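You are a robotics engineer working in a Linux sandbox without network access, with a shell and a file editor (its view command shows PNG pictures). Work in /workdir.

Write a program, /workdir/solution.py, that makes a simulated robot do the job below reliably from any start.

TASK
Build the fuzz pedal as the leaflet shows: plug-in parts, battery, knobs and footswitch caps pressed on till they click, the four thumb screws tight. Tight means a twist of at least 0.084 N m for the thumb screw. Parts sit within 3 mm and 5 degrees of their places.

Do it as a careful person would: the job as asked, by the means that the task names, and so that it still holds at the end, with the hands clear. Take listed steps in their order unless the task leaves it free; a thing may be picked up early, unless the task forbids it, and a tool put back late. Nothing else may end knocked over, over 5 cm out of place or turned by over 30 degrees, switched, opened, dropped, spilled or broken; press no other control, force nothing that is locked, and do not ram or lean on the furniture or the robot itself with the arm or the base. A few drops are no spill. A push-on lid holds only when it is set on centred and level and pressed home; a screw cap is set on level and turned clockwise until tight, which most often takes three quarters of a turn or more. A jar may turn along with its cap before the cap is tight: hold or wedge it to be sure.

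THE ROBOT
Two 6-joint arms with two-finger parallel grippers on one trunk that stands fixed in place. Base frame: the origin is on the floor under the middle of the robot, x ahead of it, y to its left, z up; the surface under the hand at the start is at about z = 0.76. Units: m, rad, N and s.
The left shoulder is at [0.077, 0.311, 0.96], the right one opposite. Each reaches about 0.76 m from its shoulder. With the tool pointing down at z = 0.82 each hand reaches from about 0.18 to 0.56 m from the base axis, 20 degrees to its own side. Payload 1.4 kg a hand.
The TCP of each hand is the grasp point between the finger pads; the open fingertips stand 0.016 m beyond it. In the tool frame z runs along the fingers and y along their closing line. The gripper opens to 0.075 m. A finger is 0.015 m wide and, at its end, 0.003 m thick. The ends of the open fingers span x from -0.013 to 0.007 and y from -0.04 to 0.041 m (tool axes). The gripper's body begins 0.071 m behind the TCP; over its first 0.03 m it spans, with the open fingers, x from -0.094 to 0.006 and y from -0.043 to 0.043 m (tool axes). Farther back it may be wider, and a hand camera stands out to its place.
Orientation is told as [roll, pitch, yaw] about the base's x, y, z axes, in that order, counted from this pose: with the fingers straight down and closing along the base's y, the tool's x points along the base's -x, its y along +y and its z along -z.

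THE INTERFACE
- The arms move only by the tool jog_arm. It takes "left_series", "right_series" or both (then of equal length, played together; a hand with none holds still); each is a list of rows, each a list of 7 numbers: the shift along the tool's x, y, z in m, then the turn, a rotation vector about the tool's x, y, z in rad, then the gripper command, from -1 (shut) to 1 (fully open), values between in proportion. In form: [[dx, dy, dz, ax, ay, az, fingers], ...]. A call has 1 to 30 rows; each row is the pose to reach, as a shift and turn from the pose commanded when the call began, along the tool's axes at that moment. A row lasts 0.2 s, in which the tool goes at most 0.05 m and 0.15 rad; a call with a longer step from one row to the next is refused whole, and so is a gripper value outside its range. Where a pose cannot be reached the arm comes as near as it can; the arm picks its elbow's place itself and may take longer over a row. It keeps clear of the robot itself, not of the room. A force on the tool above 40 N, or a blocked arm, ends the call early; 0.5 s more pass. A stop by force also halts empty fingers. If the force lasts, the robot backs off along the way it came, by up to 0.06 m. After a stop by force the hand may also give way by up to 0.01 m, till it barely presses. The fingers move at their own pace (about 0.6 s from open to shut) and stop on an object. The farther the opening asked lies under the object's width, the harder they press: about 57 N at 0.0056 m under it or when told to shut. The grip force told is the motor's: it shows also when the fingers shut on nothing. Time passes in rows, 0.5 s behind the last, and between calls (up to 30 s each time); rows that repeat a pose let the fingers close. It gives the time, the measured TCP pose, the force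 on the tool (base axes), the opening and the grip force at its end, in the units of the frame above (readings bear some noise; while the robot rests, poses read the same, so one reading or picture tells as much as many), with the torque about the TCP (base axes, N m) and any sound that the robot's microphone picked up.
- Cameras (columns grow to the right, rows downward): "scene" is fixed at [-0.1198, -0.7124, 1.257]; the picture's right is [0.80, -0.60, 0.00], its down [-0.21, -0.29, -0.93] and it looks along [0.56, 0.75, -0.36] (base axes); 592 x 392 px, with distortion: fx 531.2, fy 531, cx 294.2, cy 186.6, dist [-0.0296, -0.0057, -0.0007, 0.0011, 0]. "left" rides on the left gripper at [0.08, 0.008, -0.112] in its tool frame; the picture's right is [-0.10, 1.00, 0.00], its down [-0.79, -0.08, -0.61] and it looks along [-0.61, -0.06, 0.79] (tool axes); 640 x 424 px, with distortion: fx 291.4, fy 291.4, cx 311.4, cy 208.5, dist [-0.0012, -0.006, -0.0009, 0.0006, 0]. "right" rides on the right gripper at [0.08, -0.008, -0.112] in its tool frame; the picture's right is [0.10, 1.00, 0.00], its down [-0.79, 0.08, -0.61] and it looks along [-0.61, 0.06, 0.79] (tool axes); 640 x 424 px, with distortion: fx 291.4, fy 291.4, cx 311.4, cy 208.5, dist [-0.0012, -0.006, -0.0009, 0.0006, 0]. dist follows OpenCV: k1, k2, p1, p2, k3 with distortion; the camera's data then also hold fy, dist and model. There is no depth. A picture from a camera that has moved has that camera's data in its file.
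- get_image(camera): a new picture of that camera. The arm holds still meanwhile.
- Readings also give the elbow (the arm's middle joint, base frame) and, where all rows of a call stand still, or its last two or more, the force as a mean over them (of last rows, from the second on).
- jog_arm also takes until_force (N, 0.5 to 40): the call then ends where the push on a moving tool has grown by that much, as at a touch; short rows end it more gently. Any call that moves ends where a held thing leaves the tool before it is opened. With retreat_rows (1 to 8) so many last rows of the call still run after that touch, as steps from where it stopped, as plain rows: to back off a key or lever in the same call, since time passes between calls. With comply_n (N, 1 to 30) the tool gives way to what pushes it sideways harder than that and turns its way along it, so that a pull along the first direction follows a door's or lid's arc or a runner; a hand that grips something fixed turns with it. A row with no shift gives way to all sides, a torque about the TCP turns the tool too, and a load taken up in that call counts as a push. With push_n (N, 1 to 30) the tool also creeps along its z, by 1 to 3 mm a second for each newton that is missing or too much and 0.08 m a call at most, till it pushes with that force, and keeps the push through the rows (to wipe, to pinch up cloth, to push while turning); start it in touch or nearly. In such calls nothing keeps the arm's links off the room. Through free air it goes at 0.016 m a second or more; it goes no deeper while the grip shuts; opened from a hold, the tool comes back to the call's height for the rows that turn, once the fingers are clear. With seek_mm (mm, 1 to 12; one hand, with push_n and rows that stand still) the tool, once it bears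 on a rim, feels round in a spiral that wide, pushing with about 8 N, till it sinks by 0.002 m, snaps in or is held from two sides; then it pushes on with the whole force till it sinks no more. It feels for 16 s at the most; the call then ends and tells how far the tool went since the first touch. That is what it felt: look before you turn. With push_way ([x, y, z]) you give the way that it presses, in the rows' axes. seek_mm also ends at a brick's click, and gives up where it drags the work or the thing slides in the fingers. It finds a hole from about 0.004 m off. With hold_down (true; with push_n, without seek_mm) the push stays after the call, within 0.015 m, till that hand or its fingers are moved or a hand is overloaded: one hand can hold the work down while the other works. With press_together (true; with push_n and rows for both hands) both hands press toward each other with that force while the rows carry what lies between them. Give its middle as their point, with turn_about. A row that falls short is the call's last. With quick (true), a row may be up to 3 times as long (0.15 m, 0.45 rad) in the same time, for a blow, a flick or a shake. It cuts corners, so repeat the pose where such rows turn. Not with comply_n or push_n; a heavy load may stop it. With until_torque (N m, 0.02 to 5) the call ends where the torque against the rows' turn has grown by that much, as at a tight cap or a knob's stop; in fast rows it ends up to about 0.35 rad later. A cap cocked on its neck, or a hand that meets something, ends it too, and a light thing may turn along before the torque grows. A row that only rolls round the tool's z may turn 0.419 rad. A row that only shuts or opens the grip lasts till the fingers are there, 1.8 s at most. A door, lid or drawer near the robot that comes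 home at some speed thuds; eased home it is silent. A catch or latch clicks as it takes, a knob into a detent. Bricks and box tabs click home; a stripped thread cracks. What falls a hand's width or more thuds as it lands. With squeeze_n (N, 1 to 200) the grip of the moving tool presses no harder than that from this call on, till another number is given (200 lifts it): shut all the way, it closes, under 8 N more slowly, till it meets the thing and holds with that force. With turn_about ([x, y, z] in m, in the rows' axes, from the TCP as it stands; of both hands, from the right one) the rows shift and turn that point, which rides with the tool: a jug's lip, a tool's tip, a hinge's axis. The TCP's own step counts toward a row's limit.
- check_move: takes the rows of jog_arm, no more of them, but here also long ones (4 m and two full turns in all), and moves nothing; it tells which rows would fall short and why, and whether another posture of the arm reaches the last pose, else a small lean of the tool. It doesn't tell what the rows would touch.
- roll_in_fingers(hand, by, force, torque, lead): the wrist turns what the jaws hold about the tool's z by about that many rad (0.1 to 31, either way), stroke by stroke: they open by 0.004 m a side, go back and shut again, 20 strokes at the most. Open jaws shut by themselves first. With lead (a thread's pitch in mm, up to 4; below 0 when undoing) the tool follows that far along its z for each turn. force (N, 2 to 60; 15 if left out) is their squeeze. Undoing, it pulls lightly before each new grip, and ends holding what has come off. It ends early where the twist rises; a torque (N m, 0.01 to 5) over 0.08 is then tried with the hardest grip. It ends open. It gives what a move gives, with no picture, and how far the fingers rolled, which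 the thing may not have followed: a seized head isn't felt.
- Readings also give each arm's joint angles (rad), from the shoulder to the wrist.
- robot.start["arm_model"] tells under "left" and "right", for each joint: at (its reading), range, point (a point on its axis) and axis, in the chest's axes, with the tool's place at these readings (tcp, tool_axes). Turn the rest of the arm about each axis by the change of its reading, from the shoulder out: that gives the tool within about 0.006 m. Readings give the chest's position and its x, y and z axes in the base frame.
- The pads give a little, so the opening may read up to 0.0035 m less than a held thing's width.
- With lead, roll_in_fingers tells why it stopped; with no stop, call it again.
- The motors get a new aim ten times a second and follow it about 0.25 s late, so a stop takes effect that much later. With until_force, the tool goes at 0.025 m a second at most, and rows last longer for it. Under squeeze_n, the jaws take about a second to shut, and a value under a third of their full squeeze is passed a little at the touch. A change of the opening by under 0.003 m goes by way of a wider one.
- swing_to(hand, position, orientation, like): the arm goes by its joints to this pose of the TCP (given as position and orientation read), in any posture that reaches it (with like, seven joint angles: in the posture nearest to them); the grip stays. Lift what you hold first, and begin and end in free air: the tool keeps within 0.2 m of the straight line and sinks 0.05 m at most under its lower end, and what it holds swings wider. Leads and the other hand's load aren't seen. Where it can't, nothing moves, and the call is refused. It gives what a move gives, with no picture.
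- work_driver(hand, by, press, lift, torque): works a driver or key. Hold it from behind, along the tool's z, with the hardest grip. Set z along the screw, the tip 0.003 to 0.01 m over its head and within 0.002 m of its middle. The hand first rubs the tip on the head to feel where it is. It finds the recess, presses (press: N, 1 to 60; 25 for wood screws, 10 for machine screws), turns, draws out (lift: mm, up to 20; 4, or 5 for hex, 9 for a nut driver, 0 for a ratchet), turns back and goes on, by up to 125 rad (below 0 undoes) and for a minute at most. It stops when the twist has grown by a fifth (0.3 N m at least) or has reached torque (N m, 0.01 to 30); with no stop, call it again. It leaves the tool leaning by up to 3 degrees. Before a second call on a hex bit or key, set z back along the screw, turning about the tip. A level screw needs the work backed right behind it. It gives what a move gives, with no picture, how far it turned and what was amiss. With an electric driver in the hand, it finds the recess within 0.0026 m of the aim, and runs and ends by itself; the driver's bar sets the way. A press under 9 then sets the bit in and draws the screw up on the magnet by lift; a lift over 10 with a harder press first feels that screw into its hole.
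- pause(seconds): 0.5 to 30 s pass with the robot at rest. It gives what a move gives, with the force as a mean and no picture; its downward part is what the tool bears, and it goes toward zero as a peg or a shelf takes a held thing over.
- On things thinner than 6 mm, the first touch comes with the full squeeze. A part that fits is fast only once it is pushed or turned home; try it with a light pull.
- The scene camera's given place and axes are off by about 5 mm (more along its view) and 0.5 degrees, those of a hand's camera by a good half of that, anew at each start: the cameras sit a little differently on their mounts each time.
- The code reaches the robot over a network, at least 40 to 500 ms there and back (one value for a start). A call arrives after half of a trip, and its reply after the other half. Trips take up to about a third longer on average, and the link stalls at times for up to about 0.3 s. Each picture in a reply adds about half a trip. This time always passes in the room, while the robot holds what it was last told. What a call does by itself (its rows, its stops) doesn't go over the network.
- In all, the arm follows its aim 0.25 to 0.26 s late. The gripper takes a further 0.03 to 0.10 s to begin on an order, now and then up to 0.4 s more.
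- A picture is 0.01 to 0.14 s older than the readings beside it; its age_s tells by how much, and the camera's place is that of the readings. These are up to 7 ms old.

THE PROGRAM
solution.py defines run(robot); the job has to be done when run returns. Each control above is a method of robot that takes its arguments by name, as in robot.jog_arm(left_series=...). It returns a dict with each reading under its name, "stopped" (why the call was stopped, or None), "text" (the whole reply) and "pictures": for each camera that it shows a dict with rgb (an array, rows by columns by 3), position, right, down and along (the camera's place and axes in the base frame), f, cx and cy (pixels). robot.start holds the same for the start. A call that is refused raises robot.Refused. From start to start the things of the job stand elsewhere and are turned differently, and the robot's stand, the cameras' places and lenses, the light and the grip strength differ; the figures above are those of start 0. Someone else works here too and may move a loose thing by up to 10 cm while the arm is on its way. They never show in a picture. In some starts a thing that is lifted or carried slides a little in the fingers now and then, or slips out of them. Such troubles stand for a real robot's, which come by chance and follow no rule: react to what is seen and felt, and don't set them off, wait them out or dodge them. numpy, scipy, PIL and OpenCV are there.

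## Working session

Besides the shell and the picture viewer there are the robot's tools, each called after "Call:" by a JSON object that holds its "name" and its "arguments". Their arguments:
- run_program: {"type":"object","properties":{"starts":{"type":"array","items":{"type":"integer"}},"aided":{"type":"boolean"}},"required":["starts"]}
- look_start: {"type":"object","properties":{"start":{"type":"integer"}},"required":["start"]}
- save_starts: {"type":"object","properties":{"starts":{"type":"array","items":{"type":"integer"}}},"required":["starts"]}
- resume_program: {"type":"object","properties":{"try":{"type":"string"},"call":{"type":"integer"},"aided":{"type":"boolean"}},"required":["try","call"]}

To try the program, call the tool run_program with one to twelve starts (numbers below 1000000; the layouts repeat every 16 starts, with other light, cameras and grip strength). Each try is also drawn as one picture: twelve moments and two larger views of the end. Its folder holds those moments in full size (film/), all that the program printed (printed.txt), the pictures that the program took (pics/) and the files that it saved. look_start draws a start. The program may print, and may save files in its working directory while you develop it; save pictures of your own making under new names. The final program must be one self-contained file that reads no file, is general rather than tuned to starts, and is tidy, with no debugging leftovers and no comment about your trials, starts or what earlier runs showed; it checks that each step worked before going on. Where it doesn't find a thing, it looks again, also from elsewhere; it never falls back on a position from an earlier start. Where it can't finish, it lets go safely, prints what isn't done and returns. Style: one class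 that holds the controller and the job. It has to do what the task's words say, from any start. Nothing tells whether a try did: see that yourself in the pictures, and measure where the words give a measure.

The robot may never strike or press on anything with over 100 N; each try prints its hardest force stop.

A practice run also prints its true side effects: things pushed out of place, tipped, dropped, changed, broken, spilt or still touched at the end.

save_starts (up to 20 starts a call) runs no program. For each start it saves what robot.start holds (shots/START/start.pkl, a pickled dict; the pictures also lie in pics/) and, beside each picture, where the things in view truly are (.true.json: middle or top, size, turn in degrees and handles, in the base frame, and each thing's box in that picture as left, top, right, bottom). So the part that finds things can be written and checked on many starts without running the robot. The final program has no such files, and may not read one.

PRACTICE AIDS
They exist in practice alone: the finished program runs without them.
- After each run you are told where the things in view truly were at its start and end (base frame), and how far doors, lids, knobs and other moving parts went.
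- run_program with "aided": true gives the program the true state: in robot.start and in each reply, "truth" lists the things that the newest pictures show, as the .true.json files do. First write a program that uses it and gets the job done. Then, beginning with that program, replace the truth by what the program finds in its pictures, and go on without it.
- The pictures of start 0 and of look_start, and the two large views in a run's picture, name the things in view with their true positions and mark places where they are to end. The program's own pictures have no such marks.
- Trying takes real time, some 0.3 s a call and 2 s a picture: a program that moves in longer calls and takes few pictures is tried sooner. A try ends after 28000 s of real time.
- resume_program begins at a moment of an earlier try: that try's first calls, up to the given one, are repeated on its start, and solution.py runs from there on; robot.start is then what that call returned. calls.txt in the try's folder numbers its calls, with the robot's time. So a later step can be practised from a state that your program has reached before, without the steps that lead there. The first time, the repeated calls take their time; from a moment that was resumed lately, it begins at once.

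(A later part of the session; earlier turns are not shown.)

```bash
cd /workdir; cat src/a_geom.py src/c_const.py src/c_kit.py
```

```text
"""Builds the fuzz pedal with the two arms, guided by the hand cameras."""
import functools
import itertools
from types import SimpleNamespace as Record

import cv2
import numpy as np
from scipy.spatial import ConvexHull
from scipy.spatial.transform import Rotation

MM = 0.001
DEG = np.pi / 180
UP = np.array([0.0, 0.0, 1.0])
TOOL_DOWN = np.diag([-1.0, 1.0, -1.0])


# ---------------------------------------------------------------- geometry
# A pose is a 4 x 4 matrix; a step is a shift and a rotation vector, six numbers in all.

def turn(vector):
    return Rotation.from_rotvec(np.array(vector, float)).as_matrix()


def turn_of(matrix):
    return Rotation.from_matrix(matrix).as_rotvec()


def about_z(angle):
    return turn(np.multiply.outer(angle, UP))


def about_y(angle):
    return turn(np.multiply.outer(angle, [0, 1, 0]))


def unit(vector):
    return vector / (np.linalg.norm(vector, axis=-1, keepdims=True) + 1e-12)


def ramp(value, low, high):
    return np.clip((value - low) / (high - low), 0, 1)


def wrap(angle, period=2 * np.pi):
    return (angle + period / 2) % period - period / 2


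def frame(position=(0, 0, 0), rotation=np.eye(3)):
    pose = np.zeros(np.broadcast_shapes(np.shape(position)[:-1], np.shape(rotation)[:-2]) + (4, 4))
    pose[..., :3, :3], pose[..., :3, 3], pose[..., 3, 3] = rotation, position, 1
    return pose


def inverse(pose):
    return np.linalg.inv(pose)


def apply(pose, points):
    return np.asarray(points) @ pose[:3, :3].T + pose[:3, 3]


def shifted(pose, shift):
    return frame(pose[..., :3, 3] + shift, pose[..., :3, :3])


def nudged(pose, step):
    """The pose shifted by step[:3] and turned about its own origin by step[3:]."""
    return frame(pose[:3, 3] + step[..., :3], turn(step[..., 3:]) @ pose[:3, :3])


def step_between(start, end):
    return np.r_[end[:3, 3] - start[:3, 3], turn_of(end[:3, :3] @ start[:3, :3].T)]


def yaw_of(pose):
    return np.arctan2(pose[1, 0], pose[0, 0])


def tilt_of(pose):
    return np.arccos(np.clip(pose[2, 2], -1, 1))


def leaning(yaw, lean):
    """The tool's axes when its fingers point down and lean toward the heading yaw."""
    return about_z(yaw) @ about_y(-np.asarray(lean)) @ TOOL_DOWN


def carried(lever=(0, 0, 0), axes=np.eye(3)):
    """How a step, given along the axes, moves a frame that rides at the lever's end."""
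    x, y, z = lever
    jacobian = np.zeros((6, 6))
    jacobian[:3, :3] = jacobian[3:, 3:] = axes
    jacobian[:3, 3:] = np.array([[0, z, -y], [-z, 0, x], [y, -x, 0]]) @ axes
    return jacobian


def doubt(across, height, tilt, yaw):
    """The covariance of a step, from spreads in millimetres and degrees."""
    return np.diag(np.square([across * MM, across * MM, height * MM, tilt * DEG, tilt * DEG, yaw * DEG]))


# ---------------------------------------------------------------- shapes
# A shape is made of convex solids, which hide and block things, and of marks: points on its
# edges, each with its direction, the signed radius if it is on a cylinder's flank, and the
# edge's length if that is straight. Sizes in mm.

def line(start, end, spacing=3.0):
    start, end = np.array(start, float), np.array(end, float)
    length = np.linalg.norm(end - start)
    count = int(np.clip(length / spacing + 0.37, 2, 24))
    return [Record(marks=[[*(start + (end - start) * (k + 1) / (count + 1)), *unit(end - start), 0, length]
                          for k in range(count)])]


def path(*corners, spacing=3.0):
    return sum((line(a, b, spacing) for a, b in zip(corners, corners[1:])), [])


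def rect(x, y, half_x, half_y, z):
    return path(*[(x + a * half_x, y + b * half_y, z) for a, b in ((1, 1), (-1, 1), (-1, -1), (1, -1), (1, 1))])


def circle(x, y, radius, z):
    angles = np.linspace(0, 2 * np.pi, 10 if radius < 3.7 else 18, endpoint=False)
    return [Record(marks=[[x + radius * np.cos(a), y + radius * np.sin(a), z, -np.sin(a), np.cos(a), 0, 0, 0]
                          for a in angles])]


def solid(corners, colour=None):
    return [Record(corners=np.array(corners, float), colour=colour)]


def block(x, y, half_x, half_y, low, high, colour=None):
    return solid(list(itertools.product((x - half_x, x + half_x), (y - half_y, y + half_y), (low, high))), colour)


def peg(x, y, radius, low, high, colour=None, top_radius=None):
    angles = np.linspace(0, 2 * np.pi, 12, endpoint=False)
    return solid([(x + r * np.cos(a), y + r * np.sin(a), z)
                  for r, z in ((radius, low), (top_radius or radius, high)) for a in angles], colour)


def box(x, y, half_x, half_y, low, high, colour=None, foot=True):
    parts = block(x, y, half_x, half_y, low, high, colour) + rect(x, y, half_x, half_y, high)
    if high - low > 2.7:
        for a, b in itertools.product((x - half_x, x + half_x), (y - half_y, y + half_y)):
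            parts += line((a, b, low), (a, b, high), 2.0)
    return parts + (rect(x, y, half_x, half_y, low) if foot else [])


def cylinder(x, y, radius, low, high, colour=None, foot=True, top_radius=None):
    top_radius = top_radius or radius
    flanks = [[x, y, low + (high - low) * share, 0, 0, 1, side * (radius + (top_radius - radius) * share), 0]
              for share in np.linspace(0, 1, 5 if high - low < 7.3 else 7)[1:-1] for side in (-1, 1)]
    return (peg(x, y, radius, low, high, colour, top_radius) + [Record(marks=flanks)]
            + circle(x, y, top_radius, high) + (circle(x, y, radius, low) if foot else []))


def make_shape(parts):
    marks = np.array([mark for part in parts for mark in getattr(part, "marks", [])], float).reshape(-1, 8)
    solids = [part for part in parts if hasattr(part, "corners")]
    corners = [part.corners * MM for part in solids]
    planes = np.tile([0.0, 0, 0, -1], (14, len(solids), 1))
    skin = []
    for index, points in enumerate(corners):
        hull = ConvexHull(points)
        faces = np.unique(hull.equations.round(6) + 0.0, axis=0)[:14]
        planes[:len(faces), index] = faces
        touching = np.abs(points @ faces[:, :3].T + faces[:, 3]) < 0.01 * MM
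        for a, b in zip(*np.nonzero(np.triu(touching.astype(int) @ touching.T >= 2, 1))):
            count = min(int(np.linalg.norm(points[a] - points[b]) / (3 * MM)) + 2, 26)
            skin.append(np.linspace(points[a], points[b], count))
    every = np.vstack(corners)
    return Record(points=marks[:, :3] * MM, ways=marks[:, 3:6], radii=marks[:, 6] * MM,
                  bold=(marks[:, 7] > 62) | (marks[:, 7] < 62).all(), corners=corners,
                  planes=planes.astype(np.float32), skin=np.unique(np.vstack(skin).round(4), axis=0),
                  colours=[part.colour for part in solids], low=every.min(0), high=every.max(0),
                  middle=(every.min(0) + every.max(0)) / 2, reach=np.linalg.norm(np.ptp(every, axis=0)) / 2)


def heights_over(shape, points):
    """For each face of each of the shape's solids, the height of each point over it."""
    faces = shape.planes.reshape(-1, 4)
    return (faces[:, :3] @ points.T.astype(np.float32) + faces[:, 3:]).reshape(*shape.planes.shape[:2], -1)


def hidden_by(shape, points, eye, margin=-0.15 * MM):
    """Which of the points the shape, grown by the margin, hides from the eye (all in the shape's frame)."""
    heights = heights_over(shape, np.vstack([eye, points])) - np.float32(margin)
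    heights = heights[:, ~(heights > 0).all(2).any(0)]
    rate = heights[..., :1] - heights[..., 1:] + np.float32(1e-9)
    cut = -heights[..., 1:] / rate
    return (np.where(rate < 0, cut, 0).max(0) < np.where(rate >= 0, cut, 1).min(0)).any(0)


def clearance(shape, points, enough):
    """About how far the nearest of the points (in the shape's frame) is from the shape."""
    near = points[((points > shape.low - enough) & (points < shape.high + enough)).all(1)]
    return min(heights_over(shape, near).max(0).min(), enough) if len(near) else enough


def gap_between(first, first_pose, second, second_pose, enough):
    relative = inverse(first_pose) @ second_pose
    if np.linalg.norm(apply(relative, second.middle) - first.middle) > first.reach + second.reach + enough:
        return enough
    return min(clearance(first, apply(relative, second.skin), enough),
               clearance(second, apply(inverse(relative), first.skin), enough))


# ---------------------------------------------------------------- arms
# Joints, as counted here: azimuth, three pitches, the wrist's sideways tilt and its roll.

def make_arm(start, side):
    model = start["arm_model"][side]
    at, limits, points, axes = (np.array(model[key])[[0, 1, 3, 4, 5, 6]] for key in ("at", "range", "point", "axis"))
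    points = points + start["chest position"]
    tool = frame(np.add(model["tcp"], start["chest position"]), turn(turn_of(np.array(model["tool_axes"]).T)))
    wrist = points[4] + axes[4] * ((points[5] - points[4]) @ axes[4])
    arm = Record(base=np.r_[points[0, :2], points[1, 2]], offset=np.linalg.norm(points[1, :2] - points[0, :2]),
                 links=np.linalg.norm(np.diff([*points[1:4], wrist], axis=0), axis=1),
                 wrist=apply(inverse(tool), wrist))
    joints = joints_for(arm, tool)
    signs = np.sign((arm_axes(arm, joints)[1] * axes).sum(1))
    arm.limits = np.sort(joints[:, None] + signs[:, None] * (limits - at[:, None]), axis=1)
    return arm


def arm_points(arm, joints):
    """Shoulder, elbow, the forearm's end and the wrist."""
    out = about_z(joints[..., 0])[..., 0]
    points = [arm.base + out * arm.offset]
    for length, pitch in zip(arm.links, np.cumsum(joints[..., 1:4], -1).T):
        points.append(points[-1] + length * (out * np.sin(pitch)[..., None] + UP * np.cos(pitch)[..., None]))
    return points


def tool_pose(arm, joints):
    angles = np.stack([joints[..., 1:4].sum(-1), joints[..., 4], joints[..., 5]], -1)
    rotation = about_z(joints[..., 0]) @ Rotation.from_euler("YXZ", angles).as_matrix()
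    return frame(arm_points(arm, joints)[-1] - rotation @ arm.wrist, rotation)


def joints_for(arm, pose):
    """The joints that give the tool this pose; where it is out of reach, the elbow comes out straight."""
    wrist = pose[..., :3, 3] + pose[..., :3, :3] @ arm.wrist - arm.base
    azimuth = np.arctan2(wrist[..., 1], wrist[..., 0])
    local = about_z(-azimuth) @ pose[..., :3, :3]
    pitch = np.arctan2(local[..., 0, 2], local[..., 2, 2]) % (2 * np.pi)
    upper, fore, last = arm.links
    out = np.hypot(wrist[..., 0], wrist[..., 1]) - arm.offset - last * np.sin(pitch)
    up = wrist[..., 2] - last * np.cos(pitch)
    elbow = np.arccos(np.clip((out ** 2 + up ** 2 - upper ** 2 - fore ** 2) / (2 * upper * fore), -1, 1))
    shoulder = np.arctan2(out, up) - np.arctan2(fore * np.sin(elbow), upper + fore * np.cos(elbow))
    return np.stack([azimuth, shoulder, elbow, pitch - shoulder - elbow,
                     -np.arcsin(np.clip(local[..., 1, 2], -1, 1)), np.arctan2(local[..., 1, 0], local[..., 1, 1])], -1)


def joint_room(arm, joints):
    """The least angle left to a joint's stop; a nearly straight elbow counts as one."""
    room = np.minimum(joints - arm.limits[:, 0], arm.limits[:, 1] - joints)
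    return np.minimum(room.min(-1), joints[..., 2] - 0.4)


def arm_axes(arm, joints):
    """A point on each joint's axis, and that axis."""
    points = arm_points(arm, joints)
    plane = about_z(joints[0])
    axes = [UP, *[plane[:, 1]] * 3, (plane @ about_y(joints[1:4].sum()))[:, 0], tool_pose(arm, joints)[:3, 2]]
    return np.array([arm.base, *points, points[-1]]), np.array(axes)


def arm_jacobian(arm, joints, point):
    points, axes = arm_axes(arm, joints)
    return np.vstack([np.cross(axes, point - points).T, axes.T])


def gravity_loads(arm, joints):
    """Roughly the torque (N m) that the arm's weight puts on each joint."""
    points, axes = arm_axes(arm, joints)
    middles = np.array([*(points[1:3] + points[2:4]) / 2, points[3], points[4],
                        apply(tool_pose(arm, joints), (-0.04, 0, -0.1))])
    torques = np.cross(middles - points[:, None], -9.8 * np.outer([1.4, 0.9, 0.45, 0.4, 0.7], UP))
    return np.triu((torques * axes[:, None]).sum(2), -1).sum(1)


TABLE_HEIGHT = 0.76
WIDEST = 0.075
HEADROOM = 0.097
SIGHT_LINE = np.array([-0.55, 0, 0.835])
JOINT_OFFSET = np.array([0.03, 0.02, 0.02, 0.045, 0.04, 0.045])
JOINT_SLACK = np.array([0.9, 0.8, 0.9, 1.0, 0.9, 0.6]) * 1e-3
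JOINT_PLAY = np.array([2.85, 0.8, 0.6, 0.1, 0.6, 0.85]) * 1e-3
JOINT_SAG = np.array([0, 1.3, 2.7, 3.5, 3.5, 0]) * 1e-3
JOINT_SAG_DOUBT = np.array([0.01, 0.6, 1.8, 5, 4, 0.01]) * 1e-3
JOINT_FRICTION = np.array([3.8, 15, 9.5, 7, 5, 6.5]) * 1e-3
JOINT_STIFFNESS = np.array([80.0, 80, 80, 10, 10, 10])
LEAST_JOINT_STEP = np.array([1, 1.2, 2.5, 2.5, 1.5, 2]) * 1e-3
VIEWS_KEPT, ATTEMPTS = 8, 5
FINGER_END = 15.6
MAP_CORNER, MAP_SIZE = np.array([0.1, -0.55]), (700, 1100)
# The room that the gripper is given, sideways and below in mm: least at the fingertips, most at its body.
MARGINS = ((1, 0.4), (2.5, 1.8), (4.5, 4.5), (7, 8))
# The large things, each with its height over the table as the kit is laid out.
DECKS = {"board": 0.038, "panel": 0.0412, "enclosure": 0.002, "pedal": 0.039, "parts tray": 0.026, "panel tray": 0.026}
LANDMARKS = ("board", "panel", "enclosure", "pedal")

# A colour as log(red / green) and log(blue / green), the least share of that, and its width.
HUES = {"green": (-1.05, -0.55, 0.5, 0.3), "purple": (0.8, 0.95, 0.5, 0.3), "blue": (-0.35, 0.6, 0.42, 0.25),
        "orange": (0.63, -0.95, 0.72, 0.16), "gold": (0.29, -0.9, 0.62, 0.13), "red": (1.45, -0.15, 0.55, 0.35)}
# For a colour that shadows or the mat may share: the sureness from which it counts, its cap and its weight.
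COLOUR_WORTH = {"black": (0.25, 0.5, 1), "pins": (0.3, 0.9, 2), "silver": (0.1, 1, 0.4)}
BONUS = 3.0
LEAST_SUPPORT, LEAST_TINTED, LEAST_MERIT, SURE_MERIT = 0.37, 0.25, 10.0, 17.0
MOST_LEAN = 42 * DEG
STROKE, MOST_STROKES, SCREW_SQUEEZE, SCREW_TWIST = 2.6, 24, 15, 0.13
ON_END = np.array([[0.0, 0, -1], [-1, 0, 0], [0, 1, 0]])
FINGERTIPS = np.array([1, 0, FINGER_END]) * MM
COLUMN = np.array([(0.095 * np.cos(angle), 0.095 * np.sin(angle), 0.1) for angle in np.arange(0, 360, 15) * DEG])
# The space beside a tray's outer edge, where other things stand.
NEIGHBOURS = np.array(list(itertools.product((-0.12, 0.15), (0.112, 0.25), (-0.026, 0.04))))
BENCHES = {"left": (0.36, 0.02), "right": (0.355, -0.085)}
# Where a part is set down between two grips: on the table, well out or close in, or on the near half of its tray.
RESTS = ((0.39, 0.2), (0.3, 0.27), (0.5, 0.2))
# Where, about the place that it aims at, a part is tried until it goes in.
PECKS = [(0, 0)] * 2 + [radius * MM * about_z(index * 2.4)[:2, 0] for index, radius in enumerate(np.linspace(0.7, 2.2, 10))]
# Looks at a tray: the point aimed at, from its middle, the bearing and the distance.
TRAY_VIEWS = ((-0.03, 0, 0, 0.22), (-0.05, 0.045, -30, 0.17), (0.04, 0.045, -25, 0.17), (0.05, 0, 0, 0.18),
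              (0.04, -0.045, 35, 0.17), (-0.05, -0.045, 40, 0.17), (-0.06, 0, 0, 0.17))
# What lies on each hand's side: a plate on a tray, and the small parts.
KIT = {"left": ("board", "parts tray", "battery", "relay", "capacitor", "capacitor", "chip", "transistor", "transistor"),
       "right": ("panel", "panel tray", "cap", "cap", "knob", "knob", "knob", "screw", "screw", "screw", "screw")}


# ---------------------------------------------------------------- the kit and the gripper, in mm
# In a thing's own frame x points away from the builder and z up, as it stands in the finished pedal.

@functools.lru_cache(maxsize=64)
def gripper_shape(opening):
    parts = block(-42, 0, 52, opening / 2 + 32, -71, -57) + block(-44, 0, 52, 45, -125, -71)
    for side in (-1, 1):
        def at(x, out, z):
            return x, side * (opening / 2 + out), z

        levels = [[at(x, out, z) for x in (far, 7.1) for out in (0, thick)]
                  for far, thick, z in ((-5, 2.8, FINGER_END), (-25.5, 7.5, -12.6), (-60, 26, -57))]
        parts += solid(levels[0] + levels[1]) + solid(levels[1] + levels[2])
        parts += path(at(-26.6, 0, -14), at(-5, 0, 14.4), at(7.1, 0, 14.3), at(7.1, 2.73, 14.3),
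                      at(7.1, 7.45, -12.55), at(7.1, 17.24, -36), spacing=2.0)
    return make_shape(parts)


def lattice(corners, spacing):
    """Points all over the faces of a solid with eight corners."""
    corners = corners.reshape(2, 2, 2, 3)
    counts = [int(np.linalg.norm(np.diff(corners, axis=axis), axis=-1).max() / spacing) + 2 for axis in range(3)]
    shares = np.array(list(itertools.product(*(np.linspace(0, 1, count) for count in counts))))
    shares = shares[(shares % 1 == 0).any(1)]
    return np.einsum("ni,nj,nk,ijkl->nl", *(np.c_[1 - share, share] for share in shares.T), corners)


def camera_shape():
    return make_shape(block(0, 0, 24, 24, -27, 3))


def tray_parts():
    return block(0, 0, 105, 95.2, -26, 0) + rect(0, 0, 100.2, 90.3, 0) + rect(0, 0, 105, 95.2, -1.1)


def parts_tray_shape():
    parts = tray_parts() + box(-73.5, 0, 6.8, 11.5, 0, 5.4) + box(-24.5, -48, 6.8, 11.5, 0, 5.4)
    for side in (-1, 1):
        for y in (side * 34, side * 68):
            parts += cylinder(-73.5, y, 5.7, 0, 5.4) + circle(-73.5, y, 3.3, 5.4)
        parts += block(56, side * 30, 36, 4, 0, 10)
    return make_shape(parts)


def panel_tray_shape():
    return make_shape(tray_parts() + [part for y in (-72, -24, 24, 72) for part in cylinder(-86.3, y, 4.8, 0, 9.6)])


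def enclosure_shape():
    parts = block(0, 0, 59, 72.5, 0, 5) + rect(0, 0, 59, 72.5, 35) + rect(0, 0, 59, 72.5, 2)
    for a in (-1, 1):
        parts += block(a * 57.5, 0, 1.5, 72.5, 0, 35) + block(0, a * 71, 59, 1.5, 0, 35)
        parts += line((a * 56, -59.5, 35), (a * 56, 59.5, 35)) + line((-46, a * 69.5, 35), (46, a * 69.5, 35))
        for b in (-1, 1):
            parts += block(a * 52.5, b * 66, 6.5, 6.5, 0, 35) + circle(a * 51, b * 64.5, 2.2, 35)
            parts += path((a * 56, b * 59.5, 35), (a * 46, b * 59.5, 35), (a * 46, b * 69.5, 35))
            parts += line((a * 59, b * 72.5, 2), (a * 59, b * 72.5, 35), 5)
        parts += cylinder(-7.3, a * 46.3, 3.2, 5, 8.7, "gold") + cylinder(46.4, a * 46.3, 3.2, 5, 8.7, "gold")
        parts += cylinder(-7.3, a * 46.3, 1.6, 8.7, 18, foot=False)
        parts += block(-36.5 + a * 15.1, 0, 1.1, 28.1, 5, 10, "black") + block(-36.5, a * 27, 16.2, 1.1, 5, 10, "black")
    return make_shape(parts + rect(-36.5, 0, 16.2, 28.1, 10) + rect(-36.5, 0, 16.2, 28.1, 5))


def board_shape():
    parts = box(0, 0, 33, 52.2, -1.6, 0, "green", foot=False) + circle(-26.3, 46, 2.2, 0) + circle(-26.3, -46, 2.2, 0)
    for x in (0.7, -22.3):
        parts += box(x, 0, 5.9, 10.4, 0, 5.4, "black")
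        parts += cylinder(x, 31, 5.5, 0, 5.5, "black") + cylinder(x, -31, 5.5, 0, 5.5, "black")
    for y in (-36, 0, 36):
        parts += box(22.6, y, 5.7, 5.7, 0, 11, "silver") + cylinder(22.6, y, 2.9, 11, 39.7, "silver", foot=False)
    return make_shape(parts)


def panel_parts():
    parts = box(0, 0, 59.3, 72.7, -2, 0, "purple", foot=False) + box(0, 0, 2, 29.7, 0, 20)
    for side in (-1, 1):
        parts += circle(51, side * 64.5, 2.5, 0) + circle(-51, side * 64.5, 2.5, 0) + circle(41, side * 36, 4.4, 0)
        parts += cylinder(-29.8, side * 42.1, 4.6, 2.5, 16.4, foot=False) + peg(-29.8, side * 42.1, 7, 0, 2.5)
        parts += block(-29.8, side * 42.1, 6, 6, -13, -2)
    return parts + circle(41, 0, 4.4, 0)


def pedal_shape():
    shafts = [part for y in (-36, 0, 36) for part in cylinder(41.6, y, 2.9, 0, 14.9, foot=False)]
    return make_shape(panel_parts() + shafts + block(0, 0, 59, 72.5, -39, -2))


def make_shapes():
    def can(radius, height, colour):
        return make_shape(cylinder(0, 0, radius, 5.3, height, colour) + cylinder(0, 0, 2.4, 0, 5.3, "pins"))

    def brick(height, colour, pins=()):
        return make_shape(box(0, 0, 5.35, 9.85, 5.7, height, colour) + box(0, 0, 3.7, 8.2, 0, 5.7)
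                          + [part for x in pins for part in block(x, 0, 0.1, 6.9, 1, 5.3, "pins")])

    battery = (block(0, 7.45, 12.7, 16.85, 0, 17, "black") + block(0, -14.9, 12.7, 5.5, 0, 17, "gold")
               + box(0, 1.95, 12.7, 22.35, 0, 17)[1:] + block(0, -22.4, 10, 2.1, 5, 12)
               + path((12.7, -9.4, 0), (12.7, -9.4, 17), (-12.7, -9.4, 17), (-12.7, -9.4, 0), (12.7, -9.4, 0)))
    return {"table": make_shape(block(0, 0, 900, 900, -40, 0)), "camera": camera_shape(),
            "parts tray": parts_tray_shape(), "panel tray": panel_tray_shape(),
            "enclosure": enclosure_shape(), "board": board_shape(), "panel": make_shape(panel_parts()), "pedal": pedal_shape(),
            "capacitor": can(5.3, 18.1, "blue"), "transistor": can(4.85, 14.2, "silver"),
            "chip": brick(11.2, "black", (-3.7, 3.7)), "relay": brick(17.2, "orange"), "battery": make_shape(battery),
            "screw": make_shape(cylinder(0, 0, 6.3, 9.6, 18.1, "gold") + cylinder(0, 0, 2, 0, 9.6)),
            "knob": make_shape(cylinder(0, 0, 10.6, 0, 17.3, "cream", top_radius=9.0)),
            "cap": make_shape(cylinder(0, 0, 11.2, 0, 11, "red", top_radius=9.6))}


@functools.cache
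def resting_turns(name):
    """The ways in which a thing may stand or lie, the upright ones first."""
    def around(tilt, count, period=360):
        return [about_z(yaw) @ turn(np.array(tilt) * DEG) for yaw in np.arange(count) * period / count * DEG]

    if name == "battery":
        return around((0, 0, 0), 36)
    if name in ("chip", "relay"):
        return (around((0, 0, 0), 12, 180) + around((0, 70 if name == "chip" else 90, 0), 20)
                + around((90, 0, 0), 20) + around((180, 0, 0), 10, 180))
    return around((0, 0, 0), 1) + around((0, 90, 0), 20) + around((180, 0, 0), 1)


# Where a thing is pinched: the middle and half size of a box, and the axes along which the fingers may close on it.
# A round thing is pinched across from any side, or by its ends.
HANDLES = {
    "enclosure": [((-57.5, 0, 27), (1.5, 4, 8), "x"), ((-25, 71, 27), (4, 1.5, 8), "y"), ((-25, -71, 27), (4, 1.5, 8), "y")],
    "board": [((22.6, 0, 5.5), (5.7, 5.7, 5.5), "xy")], "battery": [((0, 0, 8.5), (12.7, 24.3, 8.5), "xy")],
    "panel": [((0, 0, 10), (2, 29.7, 10), "xy")], "pedal": [((0, 0, 10), (2, 29.7, 10), "xy")],
    "chip": [((0, 0, 8.45), (5.35, 9.85, 2.75), "xy")], "relay": [((0, 0, 11.45), (5.35, 9.85, 5.75), "xy")],
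    "capacitor": [((0, 0, 11.85), (0, 5.3, 6.25), "round"), ((0, 0, 9.05), (2, 9.05, 2), "ends")],
    "transistor": [((0, 0, 9.75), (0, 4.85, 4.2), "round"), ((0, 0, 7.1), (2, 7.1, 2), "ends")],
    "screw": [((0, 0, 13.85), (0, 6.3, 4.25), "round"), ((0, 0, 9.05), (1.6, 9.05, 1.6), "ends")],
    "knob": [((0, 0, 8.6), (0, 10.2, 8.6), "round"), ((0, 0, 8.65), (6, 8.65, 6), "ends")],
    "cap": [((0, 0, 5.5), (0, 10.8, 5.5), "round"), ((0, 0, 5.5), (6.5, 5.5, 6.5), "ends")]}
HANDLE_YAWS = {"x": (90, 270), "y": (0, 180), "xy": (0, 90, 180, 270), "round": (0,), "ends": (0, 180)}


@functools.cache
def grips_for(name):
    """The tool's poses in the thing's frame that pinch a handle, each with its width, firmness and middle of contact.

    They hold just as well after each of the spins about a round thing's axis.
    """
    poses, widths, firmness, contacts = [], [], [], []
    for middle, half, axes in HANDLES[name]:
        most = 60 if name in DECKS else 0 if axes == "ends" else 180
        for yaw in HANDLE_YAWS[axes]:
            across, width = half[1::-1] if yaw % 180 else half[:2]
            face = np.array(list(itertools.product(np.linspace(-across, across, 13 if across else 1), [0],
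                                                   np.linspace(-half[2], half[2], 25))))
            leans, us, zs = np.reshape(np.meshgrid(np.arange(-most, most + 1, 7.5), np.arange(-4, 5, 2 if across else 1),
                                                   np.arange(-half[2] - 3, half[2] + 4, max(half[2] / 4.5, 1))), (3, -1))
            rotations = leaning(0 * leans, leans * DEG)
            origins = np.c_[us, 0 * us, zs] - rotations @ (2, 0, FINGER_END - 4)
            x, _, z = np.moveaxis((face - origins[:, None]) @ rotations, -1, 0)
            touching = (z < FINGER_END - 0.8) & (z > -10) & (x < 6.4) & (x > np.maximum(-12, 0.7 * (z - FINGER_END) - 4.3))
            weights = touching / (touching.sum(1, keepdims=True) + 1e-9)
            centres = weights @ face
            spreads = np.sqrt((weights * np.square(face - centres[:, None]).sum(2)).sum(1))
            good = spreads > 1.0
            place = frame(np.array(middle) * MM, (ON_END if axes == "ends" else np.eye(3)) @ about_z(yaw * DEG))
            poses.append(place @ frame(origins[good] * MM, rotations[good]))
            widths.append(np.full(good.sum(), 2 * width * MM))
            firmness.append((np.minimum(spreads / 3, 1.2) - np.abs(centres[:, 0]) / 8 - (axes == "ends"))[good])
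            contacts.append(apply(place, centres[good] * MM))
    return Record(poses=np.vstack(poses), widths=np.hstack(widths), firmness=np.hstack(firmness), contacts=np.vstack(contacts),
                  spins=frame(rotation=about_z(np.arange(0, 360, 15 if HANDLES[name][0][2] == "round" else 360) * DEG)))
```

```bash
cd /workdir; cat src/g_handle.py
```

```text
    # ------------------------------------------------------------ planning

    def height_maps(self, left_out=None):
        """The heights of what stands on the table, widened and raised by each of the margins."""
        heights = np.full(MAP_SIZE, self.table.pose[2, 3], np.float32)
        solids = [apply(thing.pose, corners) for thing in self.others(left_out) if thing.parent.name != "hand"
                  for corners in thing.shape.corners]
        solids += [apply(hand.tray.pose, NEIGHBOURS * (1, np.sign(hand.arm.base[1]), 1)) for hand in self.hands
                   if hand.tray.pose is not None] + [hand.arm.base + COLUMN for hand in self.hands]
        for points in sorted(solids, key=lambda each: each[:, 2].max()):
            outline = cv2.convexHull(((points[:, 1::-1] - MAP_CORNER[::-1]) / MM * 8).astype(np.int32))
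            cv2.fillConvexPoly(heights, outline, float(points[:, 2].max()), shift=3)
        discs = [np.hypot(*np.mgrid[-7:8, -7:8]) <= side for side, _ in MARGINS]
        return np.array([cv2.dilate(heights, disc.astype(np.uint8)) + below * MM for disc, (_, below) in zip(discs, MARGINS)])

    def rate(self, hand, tools, openings, maps):
        """How well the arm can hold each of these poses of the tool; minus infinity where it cannot."""
        def gaps(poses, points, margins):
            x, y, z = np.moveaxis(poses[:, :3].astype(np.float32) @ np.c_[points, np.ones(len(points))].T.astype(np.float32), 1, 0)
            rows, columns = (np.clip((each - start) / MM + 0.5, 0, size - 1).astype(np.int32)
                             for each, start, size in zip((x, y), MAP_CORNER, MAP_SIZE))
            return [z - maps[margin, rows, columns] for margin in margins]

        room = joint_room(hand.arm, joints_for(hand.arm, tools))
        lean = np.arccos(np.clip(-tools[:, 2, 2], -1, 1)) / DEG
        scores = np.where(room > 0.07, np.minimum(room / 0.3, 1) - np.abs(tools[:, 2, 1]) * 3 - np.square(lean / 60), -np.inf)
        openings = np.broadcast_to(openings, scores.shape)
        for opening in np.unique(openings):
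            solids = gripper_shape(round(opening / MM)).corners + [apply(hand.camera.local, hand.camera.shape.corners[0])]
            points = np.vstack([lattice(corners, spacing * MM) for corners, spacing in zip(solids, (12, 12, 4, 7, 4, 7, 12))])
            margins = np.digitize(-points[:, 2], (2 * MM, 50 * MM))
            for share in (slice(None, None, 23), slice(None)):
                chosen = np.nonzero((openings == opening) & (scores > -np.inf))[0]
                for index in np.array_split(chosen, len(chosen) // 1500 + 1):
                    needed, wanted = gaps(tools[index], points[share], (margins[share], margins[share] + 1))
                    scores[index[(needed < 0).any(1)]] = -np.inf
                    if share.step is None:
                        scores[index] += sum(0.3 * (wanted[:, margins == each] > 0).all(1) for each in range(3))
        return scores

    def rate_places(self, hand, grips, chosen, places, maps, room, open_maps=None):
        """For each of a thing's places and each chosen grip, how well the hand holds it there, with that room to open."""
        places = np.array(places)
        rises = np.einsum("pi,gij->pgj", places[:, 2, :3], grips.poses[:, :3, 1:3])
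        where, which = np.nonzero(chosen & (np.abs(rises[..., 0]) < 0.45) & (rises[..., 1] < -0.5))
        tools, widths = places[where] @ grips.poses[which], grips.widths[which]
        rates = self.rate(hand, tools, np.minimum(widths + room, WIDEST), maps if open_maps is None else open_maps)
        good = np.isfinite(rates)
        rates[good] = (rates[good] + self.rate(hand, shifted(tools[good], -UP * MM), widths[good] - MM, maps)) / 2
        scores = np.full(rises.shape[:2], -np.inf)
        scores[where, which] = rates
        return scores

    def rests(self, hand, thing, near, turns):
        """Poses with these turns in which the thing stands on a bare patch near that point, if there is one."""
        deck = hand.tray if near[0] > 0.45 else self.table
        heights = self.height_maps(thing)[0] - deck.pose[2, 3]
        spots = np.array(list(itertools.product(np.arange(-0.03, 0.035, 0.005), np.arange(-0.12, 0.125, 0.005))))
        cells = tuple(((spots + near * np.sign(hand.arm.base[:2]) - MAP_CORNER) / MM).astype(int).T)
        bare, borne = (cv2.distanceTransform(each.astype(np.uint8), cv2.DIST_L2, 3)[cells] * MM - thing.shape.reach
                       for each in (heights < 2.5 * MM, heights > -2.5 * MM))
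        worth = np.where((bare > 0) & (borne > 0), 3 * np.minimum(bare, 0.07) - np.abs(spots) @ (2, 1), -np.inf)
        spot = np.r_[spots[worth.argmax()] + near * np.sign(hand.arm.base[:2]), deck.pose[2, 3]]
        return [frame(spot - np.r_[each[:2] @ thing.shape.middle, (thing.shape.skin @ each[2]).min()], each)
                for each in turns if np.isfinite(worth).any()]

    def plan(self, hand, thing, goals):
        """A grip with which the thing can be taken to one of the goals, or else to a rest on the way there."""
        grips, maps, pointed = grips_for(thing.name), self.height_maps(thing), thing.name == "knob"
        for room, open_maps in ((9 * MM, self.height_maps()), (6 * MM, maps), (3 * MM, maps)):
            taking = self.rate_places(hand, grips, True, thing.pose @ grips.spins, maps, room, open_maps) + grips.firmness
            if np.isfinite(taking).any():
                break
        else:
            raise Setback(f"the {thing.name} lies where it cannot be gripped")
        places = (np.array(goals)[:, None] @ grips.spins).reshape(-1, 4, 4)
        upright = grips.poses[:, 2, 2] < -np.cos(25 * DEG if pointed else MOST_LEAN)
        leaving = self.rate_places(hand, grips, upright, places, maps, 5 * MM)
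        scores = leaving + (taking if pointed else taking.max(0))
        direct = np.isfinite(scores).any()
        if not direct:
            turns = [about_z(yaw * DEG) for yaw in range(0, 360, 20)]
            lying = [] if thing.name in DECKS else [each for each in resting_turns(thing.name) if abs(each[2, 2]) < 0.5]
            turns += lying + [each @ about_z(np.pi) for each in lying if len(grips.spins) > 1]
            places = [place for near in RESTS for place in self.rests(hand, thing, near, turns)]
            holds = self.rate_places(hand, grips, grips.firmness > -0.7, places, maps, 9 * MM) + grips.firmness - 4
            leaving = leaving.max(0)
            for regrip in range(3):
                onward = (holds + leaving).max(1, keepdims=True)
                leaving = np.maximum(leaving, (holds + onward).max(0))
            scores = taking.max(0) + holds + onward
        if not np.isfinite(scores).any():
            raise Setback(f"no grip takes the {thing.name} where it is to go")
        place, index = np.unravel_index(scores.argmax(), scores.shape)
        spin = grips.spins[place if direct and pointed else taking[:, index].argmax()]
        return Record(tool=spin @ grips.poses[index], width=grips.widths[index], contact=apply(spin, grips.contacts[index]),
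                      room=room, direct=direct, place=places[place] @ inverse(spin))

    def viewpoints(self, hand, thing, count, skip=0):
        """Poses of the tool from which its camera sees the thing well, each from another side, but for the best few."""
        point = apply(thing.pose, thing.shape.middle)
        bearings, leans, distances, dips = np.reshape(np.meshgrid(
            np.arange(-90, 91, 15) * DEG, np.arange(0, 41, 8) * DEG, np.arange(0.13, 0.25, 0.015) + thing.shape.reach / 2, (0, 0.35)), (4, -1))
        rotations = leaning(np.arctan2(*(point - hand.arm.base)[1::-1]) + 0 * leans, leans) @ about_z(-bearings)
        sights = (rotations @ about_y(dips) @ SIGHT_LINE)
        eyes = point - sights * distances[:, None]
        tools = frame(eyes - rotations @ hand.mount[:3, 3], rotations)
        usable = np.isfinite(self.rate(hand, shifted(tools, -12 * MM * UP), WIDEST, self.height_maps()))
        tools, eyes, sights, worth = tools[usable], eyes[usable], sights[usable], 1 / distances[usable]
        points = apply(thing.pose, thing.shape.skin[::len(thing.shape.skin) // 20 + 1])
        for other in self.others(thing):
            back = inverse(other.pose)
            if np.linalg.norm(apply(other.pose, other.shape.middle) - point) < other.shape.reach + 0.06:
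                worth *= [1.02 - hidden_by(other.shape, apply(back, points), eye).mean() for eye in apply(back, eyes)]
        chosen = []
        for _ in range(min(skip + count, len(tools))):
            chosen.append(np.argmax(worth * (0.4 - sights[:, 2])))
            worth *= ramp(np.linalg.norm(sights - sights[chosen[-1]], axis=1), 0, 0.9)
        return sorted(tools[chosen[skip:]], key=lambda tool: np.linalg.norm(step_between(hand.pose, tool)[3:]))

    # ------------------------------------------------------------ handling

    def inspect(self, hand, thing):
        """Looks at a small loose thing from close by and works out afresh how it rests; tells whether it is there."""
        point, views = apply(thing.pose, thing.shape.middle), []
        for attempt in range(2):
            views += self.tour(hand, self.viewpoints(hand, thing, 3, len(views)))
            fits = self.candidates(thing, views, point[:2], [0.006 + thing.shape.reach / 2] * 2, [thing.pose])
            if not fits or fits[0].merit < LEAST_MERIT / 2:
                return False
            best = fits[0]
            rivals = [fit.merit for fit in fits if fit.pose[:3, 2] @ best.pose[:3, 2] < 0.8]
            if best.merit > max(SURE_MERIT, max(rivals, default=0) + 5):
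                break
        if best.merit < LEAST_MERIT or best.tinted < LEAST_TINTED or best.support < LEAST_SUPPORT - 0.13:
            return False
        self.put(thing, self.table, best.pose, best.doubt + doubt(5, 0.3, 0, 20))
        self.take_in(views[-1], thing, best)
        return thing.name != "knob" or tilt_of(thing.pose) > 60 * DEG or self.read_pointer(thing, views)

    def tour(self, hand, tools, *things):
        """Takes a picture from each of these poses of the tool."""
        views = []
        for tool in tools:
            self.travel(hand, tool, WIDEST)
            self.look(hand, *things)
            views.append(self.views[-1])
        return views

    def grip(self, hand, thing, grip):
        """Closes the fingers on the thing."""
        opening = min(grip.width + grip.room, WIDEST)
        tool = thing.pose @ grip.tool
        rise = apply(thing.pose, grip.contact)[2] + 16 * MM - apply(tool, (0, 0, FINGER_END * MM))[2]
        self.travel(hand, shifted(tool, UP * rise), opening)
        if not self.look(hand, thing) and thing.name in DECKS:
            raise Setback(f"the {thing.name} is not where it was")
        self.settle(hand, shifted(thing.pose @ grip.tool, UP * rise), np.r_[[MM] * 2, 3 * MM, [2 * DEG] * 3])
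        self.glide(hand, shifted(thing.pose @ grip.tool, UP * MM), pace=0.004)
        self.settle(hand, thing.pose @ grip.tool, np.r_[[0.6 * MM] * 3, [1.5 * DEG] * 3], apply(inverse(grip.tool), grip.contact))
        self.jog(hand, [hand.command], 0.0)
        if not -4 * MM < hand.width - grip.width < 0.5 * MM:
            thing.tilt = 90 * DEG * (tilt_of(thing.pose) < 45 * DEG)
            raise Setback(f"the fingers did not close on the {thing.name}")
        local = inverse(hand.pose) @ thing.pose
        closing, contact = local[:3, :3] @ grip.tool[:3, 1], apply(local, grip.contact)
        if HANDLES[thing.name][0][2] == "round" and abs(grip.tool[2, 1]) < 0.5:
            closing = unit(np.array([0, 1, 0]) - local[1, 2] * local[:3, 2])
        local = frame(contact * [1, 0, 1], turn(np.cross(closing, (0, 1, 0))) @ local[:3, :3]) @ frame(-grip.contact)
        self.put(thing, hand, hand.pose @ local, np.diag(np.square([0.5 * MM, 0.3 * MM, 0.5 * MM, DEG, 2.5 * DEG, DEG])), grip.contact)
        hand.held, hand.held_width = thing, hand.width

    def let_go(self, hand, base):
        """Opens the fingers a little and lifts them clear; the thing now rides on the base."""
        thing = hand.held
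        self.relax(hand)
        self.attach(thing, base)
        self.loosen(thing, doubt(0.7, 1, 2, 2))
        hand.held = None
        self.relax(hand, min(hand.width + 7 * MM, WIDEST))
        self.glide(hand, shifted(hand.pose, UP * 0.02), pace=0.005)

    def lift(self, hand, height=0.03):
        self.glide(hand, shifted(hand.pose, UP * height), pace=0.005, learning=0)
        self.check_hold(hand)

    def check_hold(self, hand):
        """Looks how the thing sits in the fingers now."""
        if hand.width < hand.held_width - 2.5 * MM:
            raise Setback(f"the {hand.held.name} has slipped out of the fingers")
        self.look(hand)
        if hand.held.name in DECKS:
            self.loosen(hand.held, doubt(0.2, 0.6, 1, 0.5))
            self.measure(self.views[-1], hand.held)

    def set_down(self, hand, place):
        """Leaves the held thing at this place on the table."""
        thing = hand.held
        self.travel(hand, shifted(place, UP * 8 * MM) @ inverse(thing.local))
        self.check_hold(hand)
        self.glide(hand, shifted(place, -UP * 2 * MM) @ inverse(thing.local), pace=0.002, learning=0)
        self.let_go(hand, self.table)
        thing.tilt = tilt_of(place)

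    # ------------------------------------------------------------ fitting

    @staticmethod
    def miss(seat, thing):
        return step_between(seat.base.pose @ seat.place, thing.pose)

    @staticmethod
    def hold_over(hand, seat, rise, offset=(0, 0)):
        """The tool's pose that has the held thing that high over its seat."""
        return shifted(seat.base.pose @ seat.place, (*offset, rise)) @ inverse(hand.held.local)

    def line_up(self, hand, seat, rise, offset=(0, 0)):
        """Brings the held thing to that height over its seat, as exactly as the arm can."""
        goal = self.hold_over(hand, seat, rise, offset)
        tolerance = np.r_[0.35 * MM, 0.35 * MM, 0.7 * MM, 1.2 * DEG, 1.2 * DEG, seat.play * DEG]
        if np.linalg.norm(step_between(hand.pose, goal)[:3]) > 2.5 * MM:
            self.glide(hand, goal, pace=0.004)
        self.settle(hand, goal, tolerance, hand.held.local[:3, 3])

    def aim(self, hand):
        """Looks at the held part and tells whether the pedal shows where it was."""
        self.check_hold(hand)
        return any(self.views[-1].fits.get(id(thing), Record(taken=False)).taken for thing in self.known(*LANDMARKS)
                   if thing is self.pedal or thing.parent is self.pedal)

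    def enter(self, hand, seat):
        """Brings the held part over its seat and lowers it past each rim on the way in."""
        self.clicked = False
        self.travel(hand, self.hold_over(hand, seat, seat.rims[0] + 12 * MM))
        if not self.aim(hand):
            raise Setback("the pedal is not where it was")
        self.line_up(hand, seat, seat.rims[0] + 4 * MM)
        for rim in seat.rims:
            self.pass_rim(hand, seat, rim)

    def pass_rim(self, hand, seat, rim):
        """Lowers the held part and presses it in; where it meets the rim at that height, it tries again close by."""
        thing = hand.held
        for offset in PECKS:
            self.aim(hand)
            stuck = self.miss(seat, thing)[2] < rim - MM
            if not stuck:
                self.line_up(hand, seat, rim + 1.8 * MM, offset)
            self.glide(hand, self.hold_over(hand, seat, rim - 4 * MM, offset), pace=0.001, learning=0)
            if self.miss(seat, thing)[2] > rim - seat.bite:
                self.press(hand, thing.pose[:3, 3], seat.nudges)
            if not self.clicked and (stuck or self.miss(seat, thing)[2] < rim - seat.bite):
                if not seat.forces:
                    return
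                self.glide(hand, shifted(hand.pose, -UP * (self.miss(seat, thing)[2] + 2 * MM)), pace=0.002, learning=0)
                self.press(hand, thing.pose[:3, 3], seat.forces)
            if self.clicked or stuck:
                return
            self.glide(hand, shifted(hand.pose, UP * 4 * MM), pace=0.002, learning=0)
        raise Setback(f"the {thing.name} does not go in")

    def press(self, hand, point, forces):
        """Presses down on the point with each of the forces in turn, till there is a click, and eases off."""
        for force in forces:
            if self.clicked or self.push(hand, point, -np.outer([force - 2, force, force], UP))["stopped"]:
                break
        self.push(hand, point, -np.outer([8, 8, 1, 1] if self.clicked else [1, 1], UP))

    def press_home(self, hand, seat):
        """Presses with the shut fingertips on a part that is in its seat but has not clicked."""
        thing = seat.thing
        top = apply(thing.pose, (0, 0, thing.shape.high[2]))
        yaws, leans = np.reshape(np.meshgrid(np.arange(0, 360, 15) * DEG, np.arange(0, 21, 5) * DEG), (2, -1))
        tools = frame(top, leaning(yaws, leans)) @ frame(-FINGERTIPS)
        tool = tools[self.rate(hand, shifted(tools, -2 * MM * UP), 0.0, self.height_maps(thing)).argmax()]
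        self.travel(hand, shifted(tool, UP * 8 * MM), 0.0)
        self.look(hand)
        tool = shifted(tool, apply(thing.pose, (0, 0, thing.shape.high[2])) - top)
        self.settle(hand, shifted(tool, UP * 3 * MM), np.r_[[0.6 * MM] * 2, MM, [3 * DEG] * 3], FINGERTIPS)
        self.glide(hand, shifted(tool, -UP * 2 * MM), pace=0.002, learning=0)
        self.press(hand, apply(hand.pose, FINGERTIPS), [*seat.forces, 34])
        self.glide(hand, shifted(hand.pose, UP * 0.02), pace=0.005)
        return self.clicked
```

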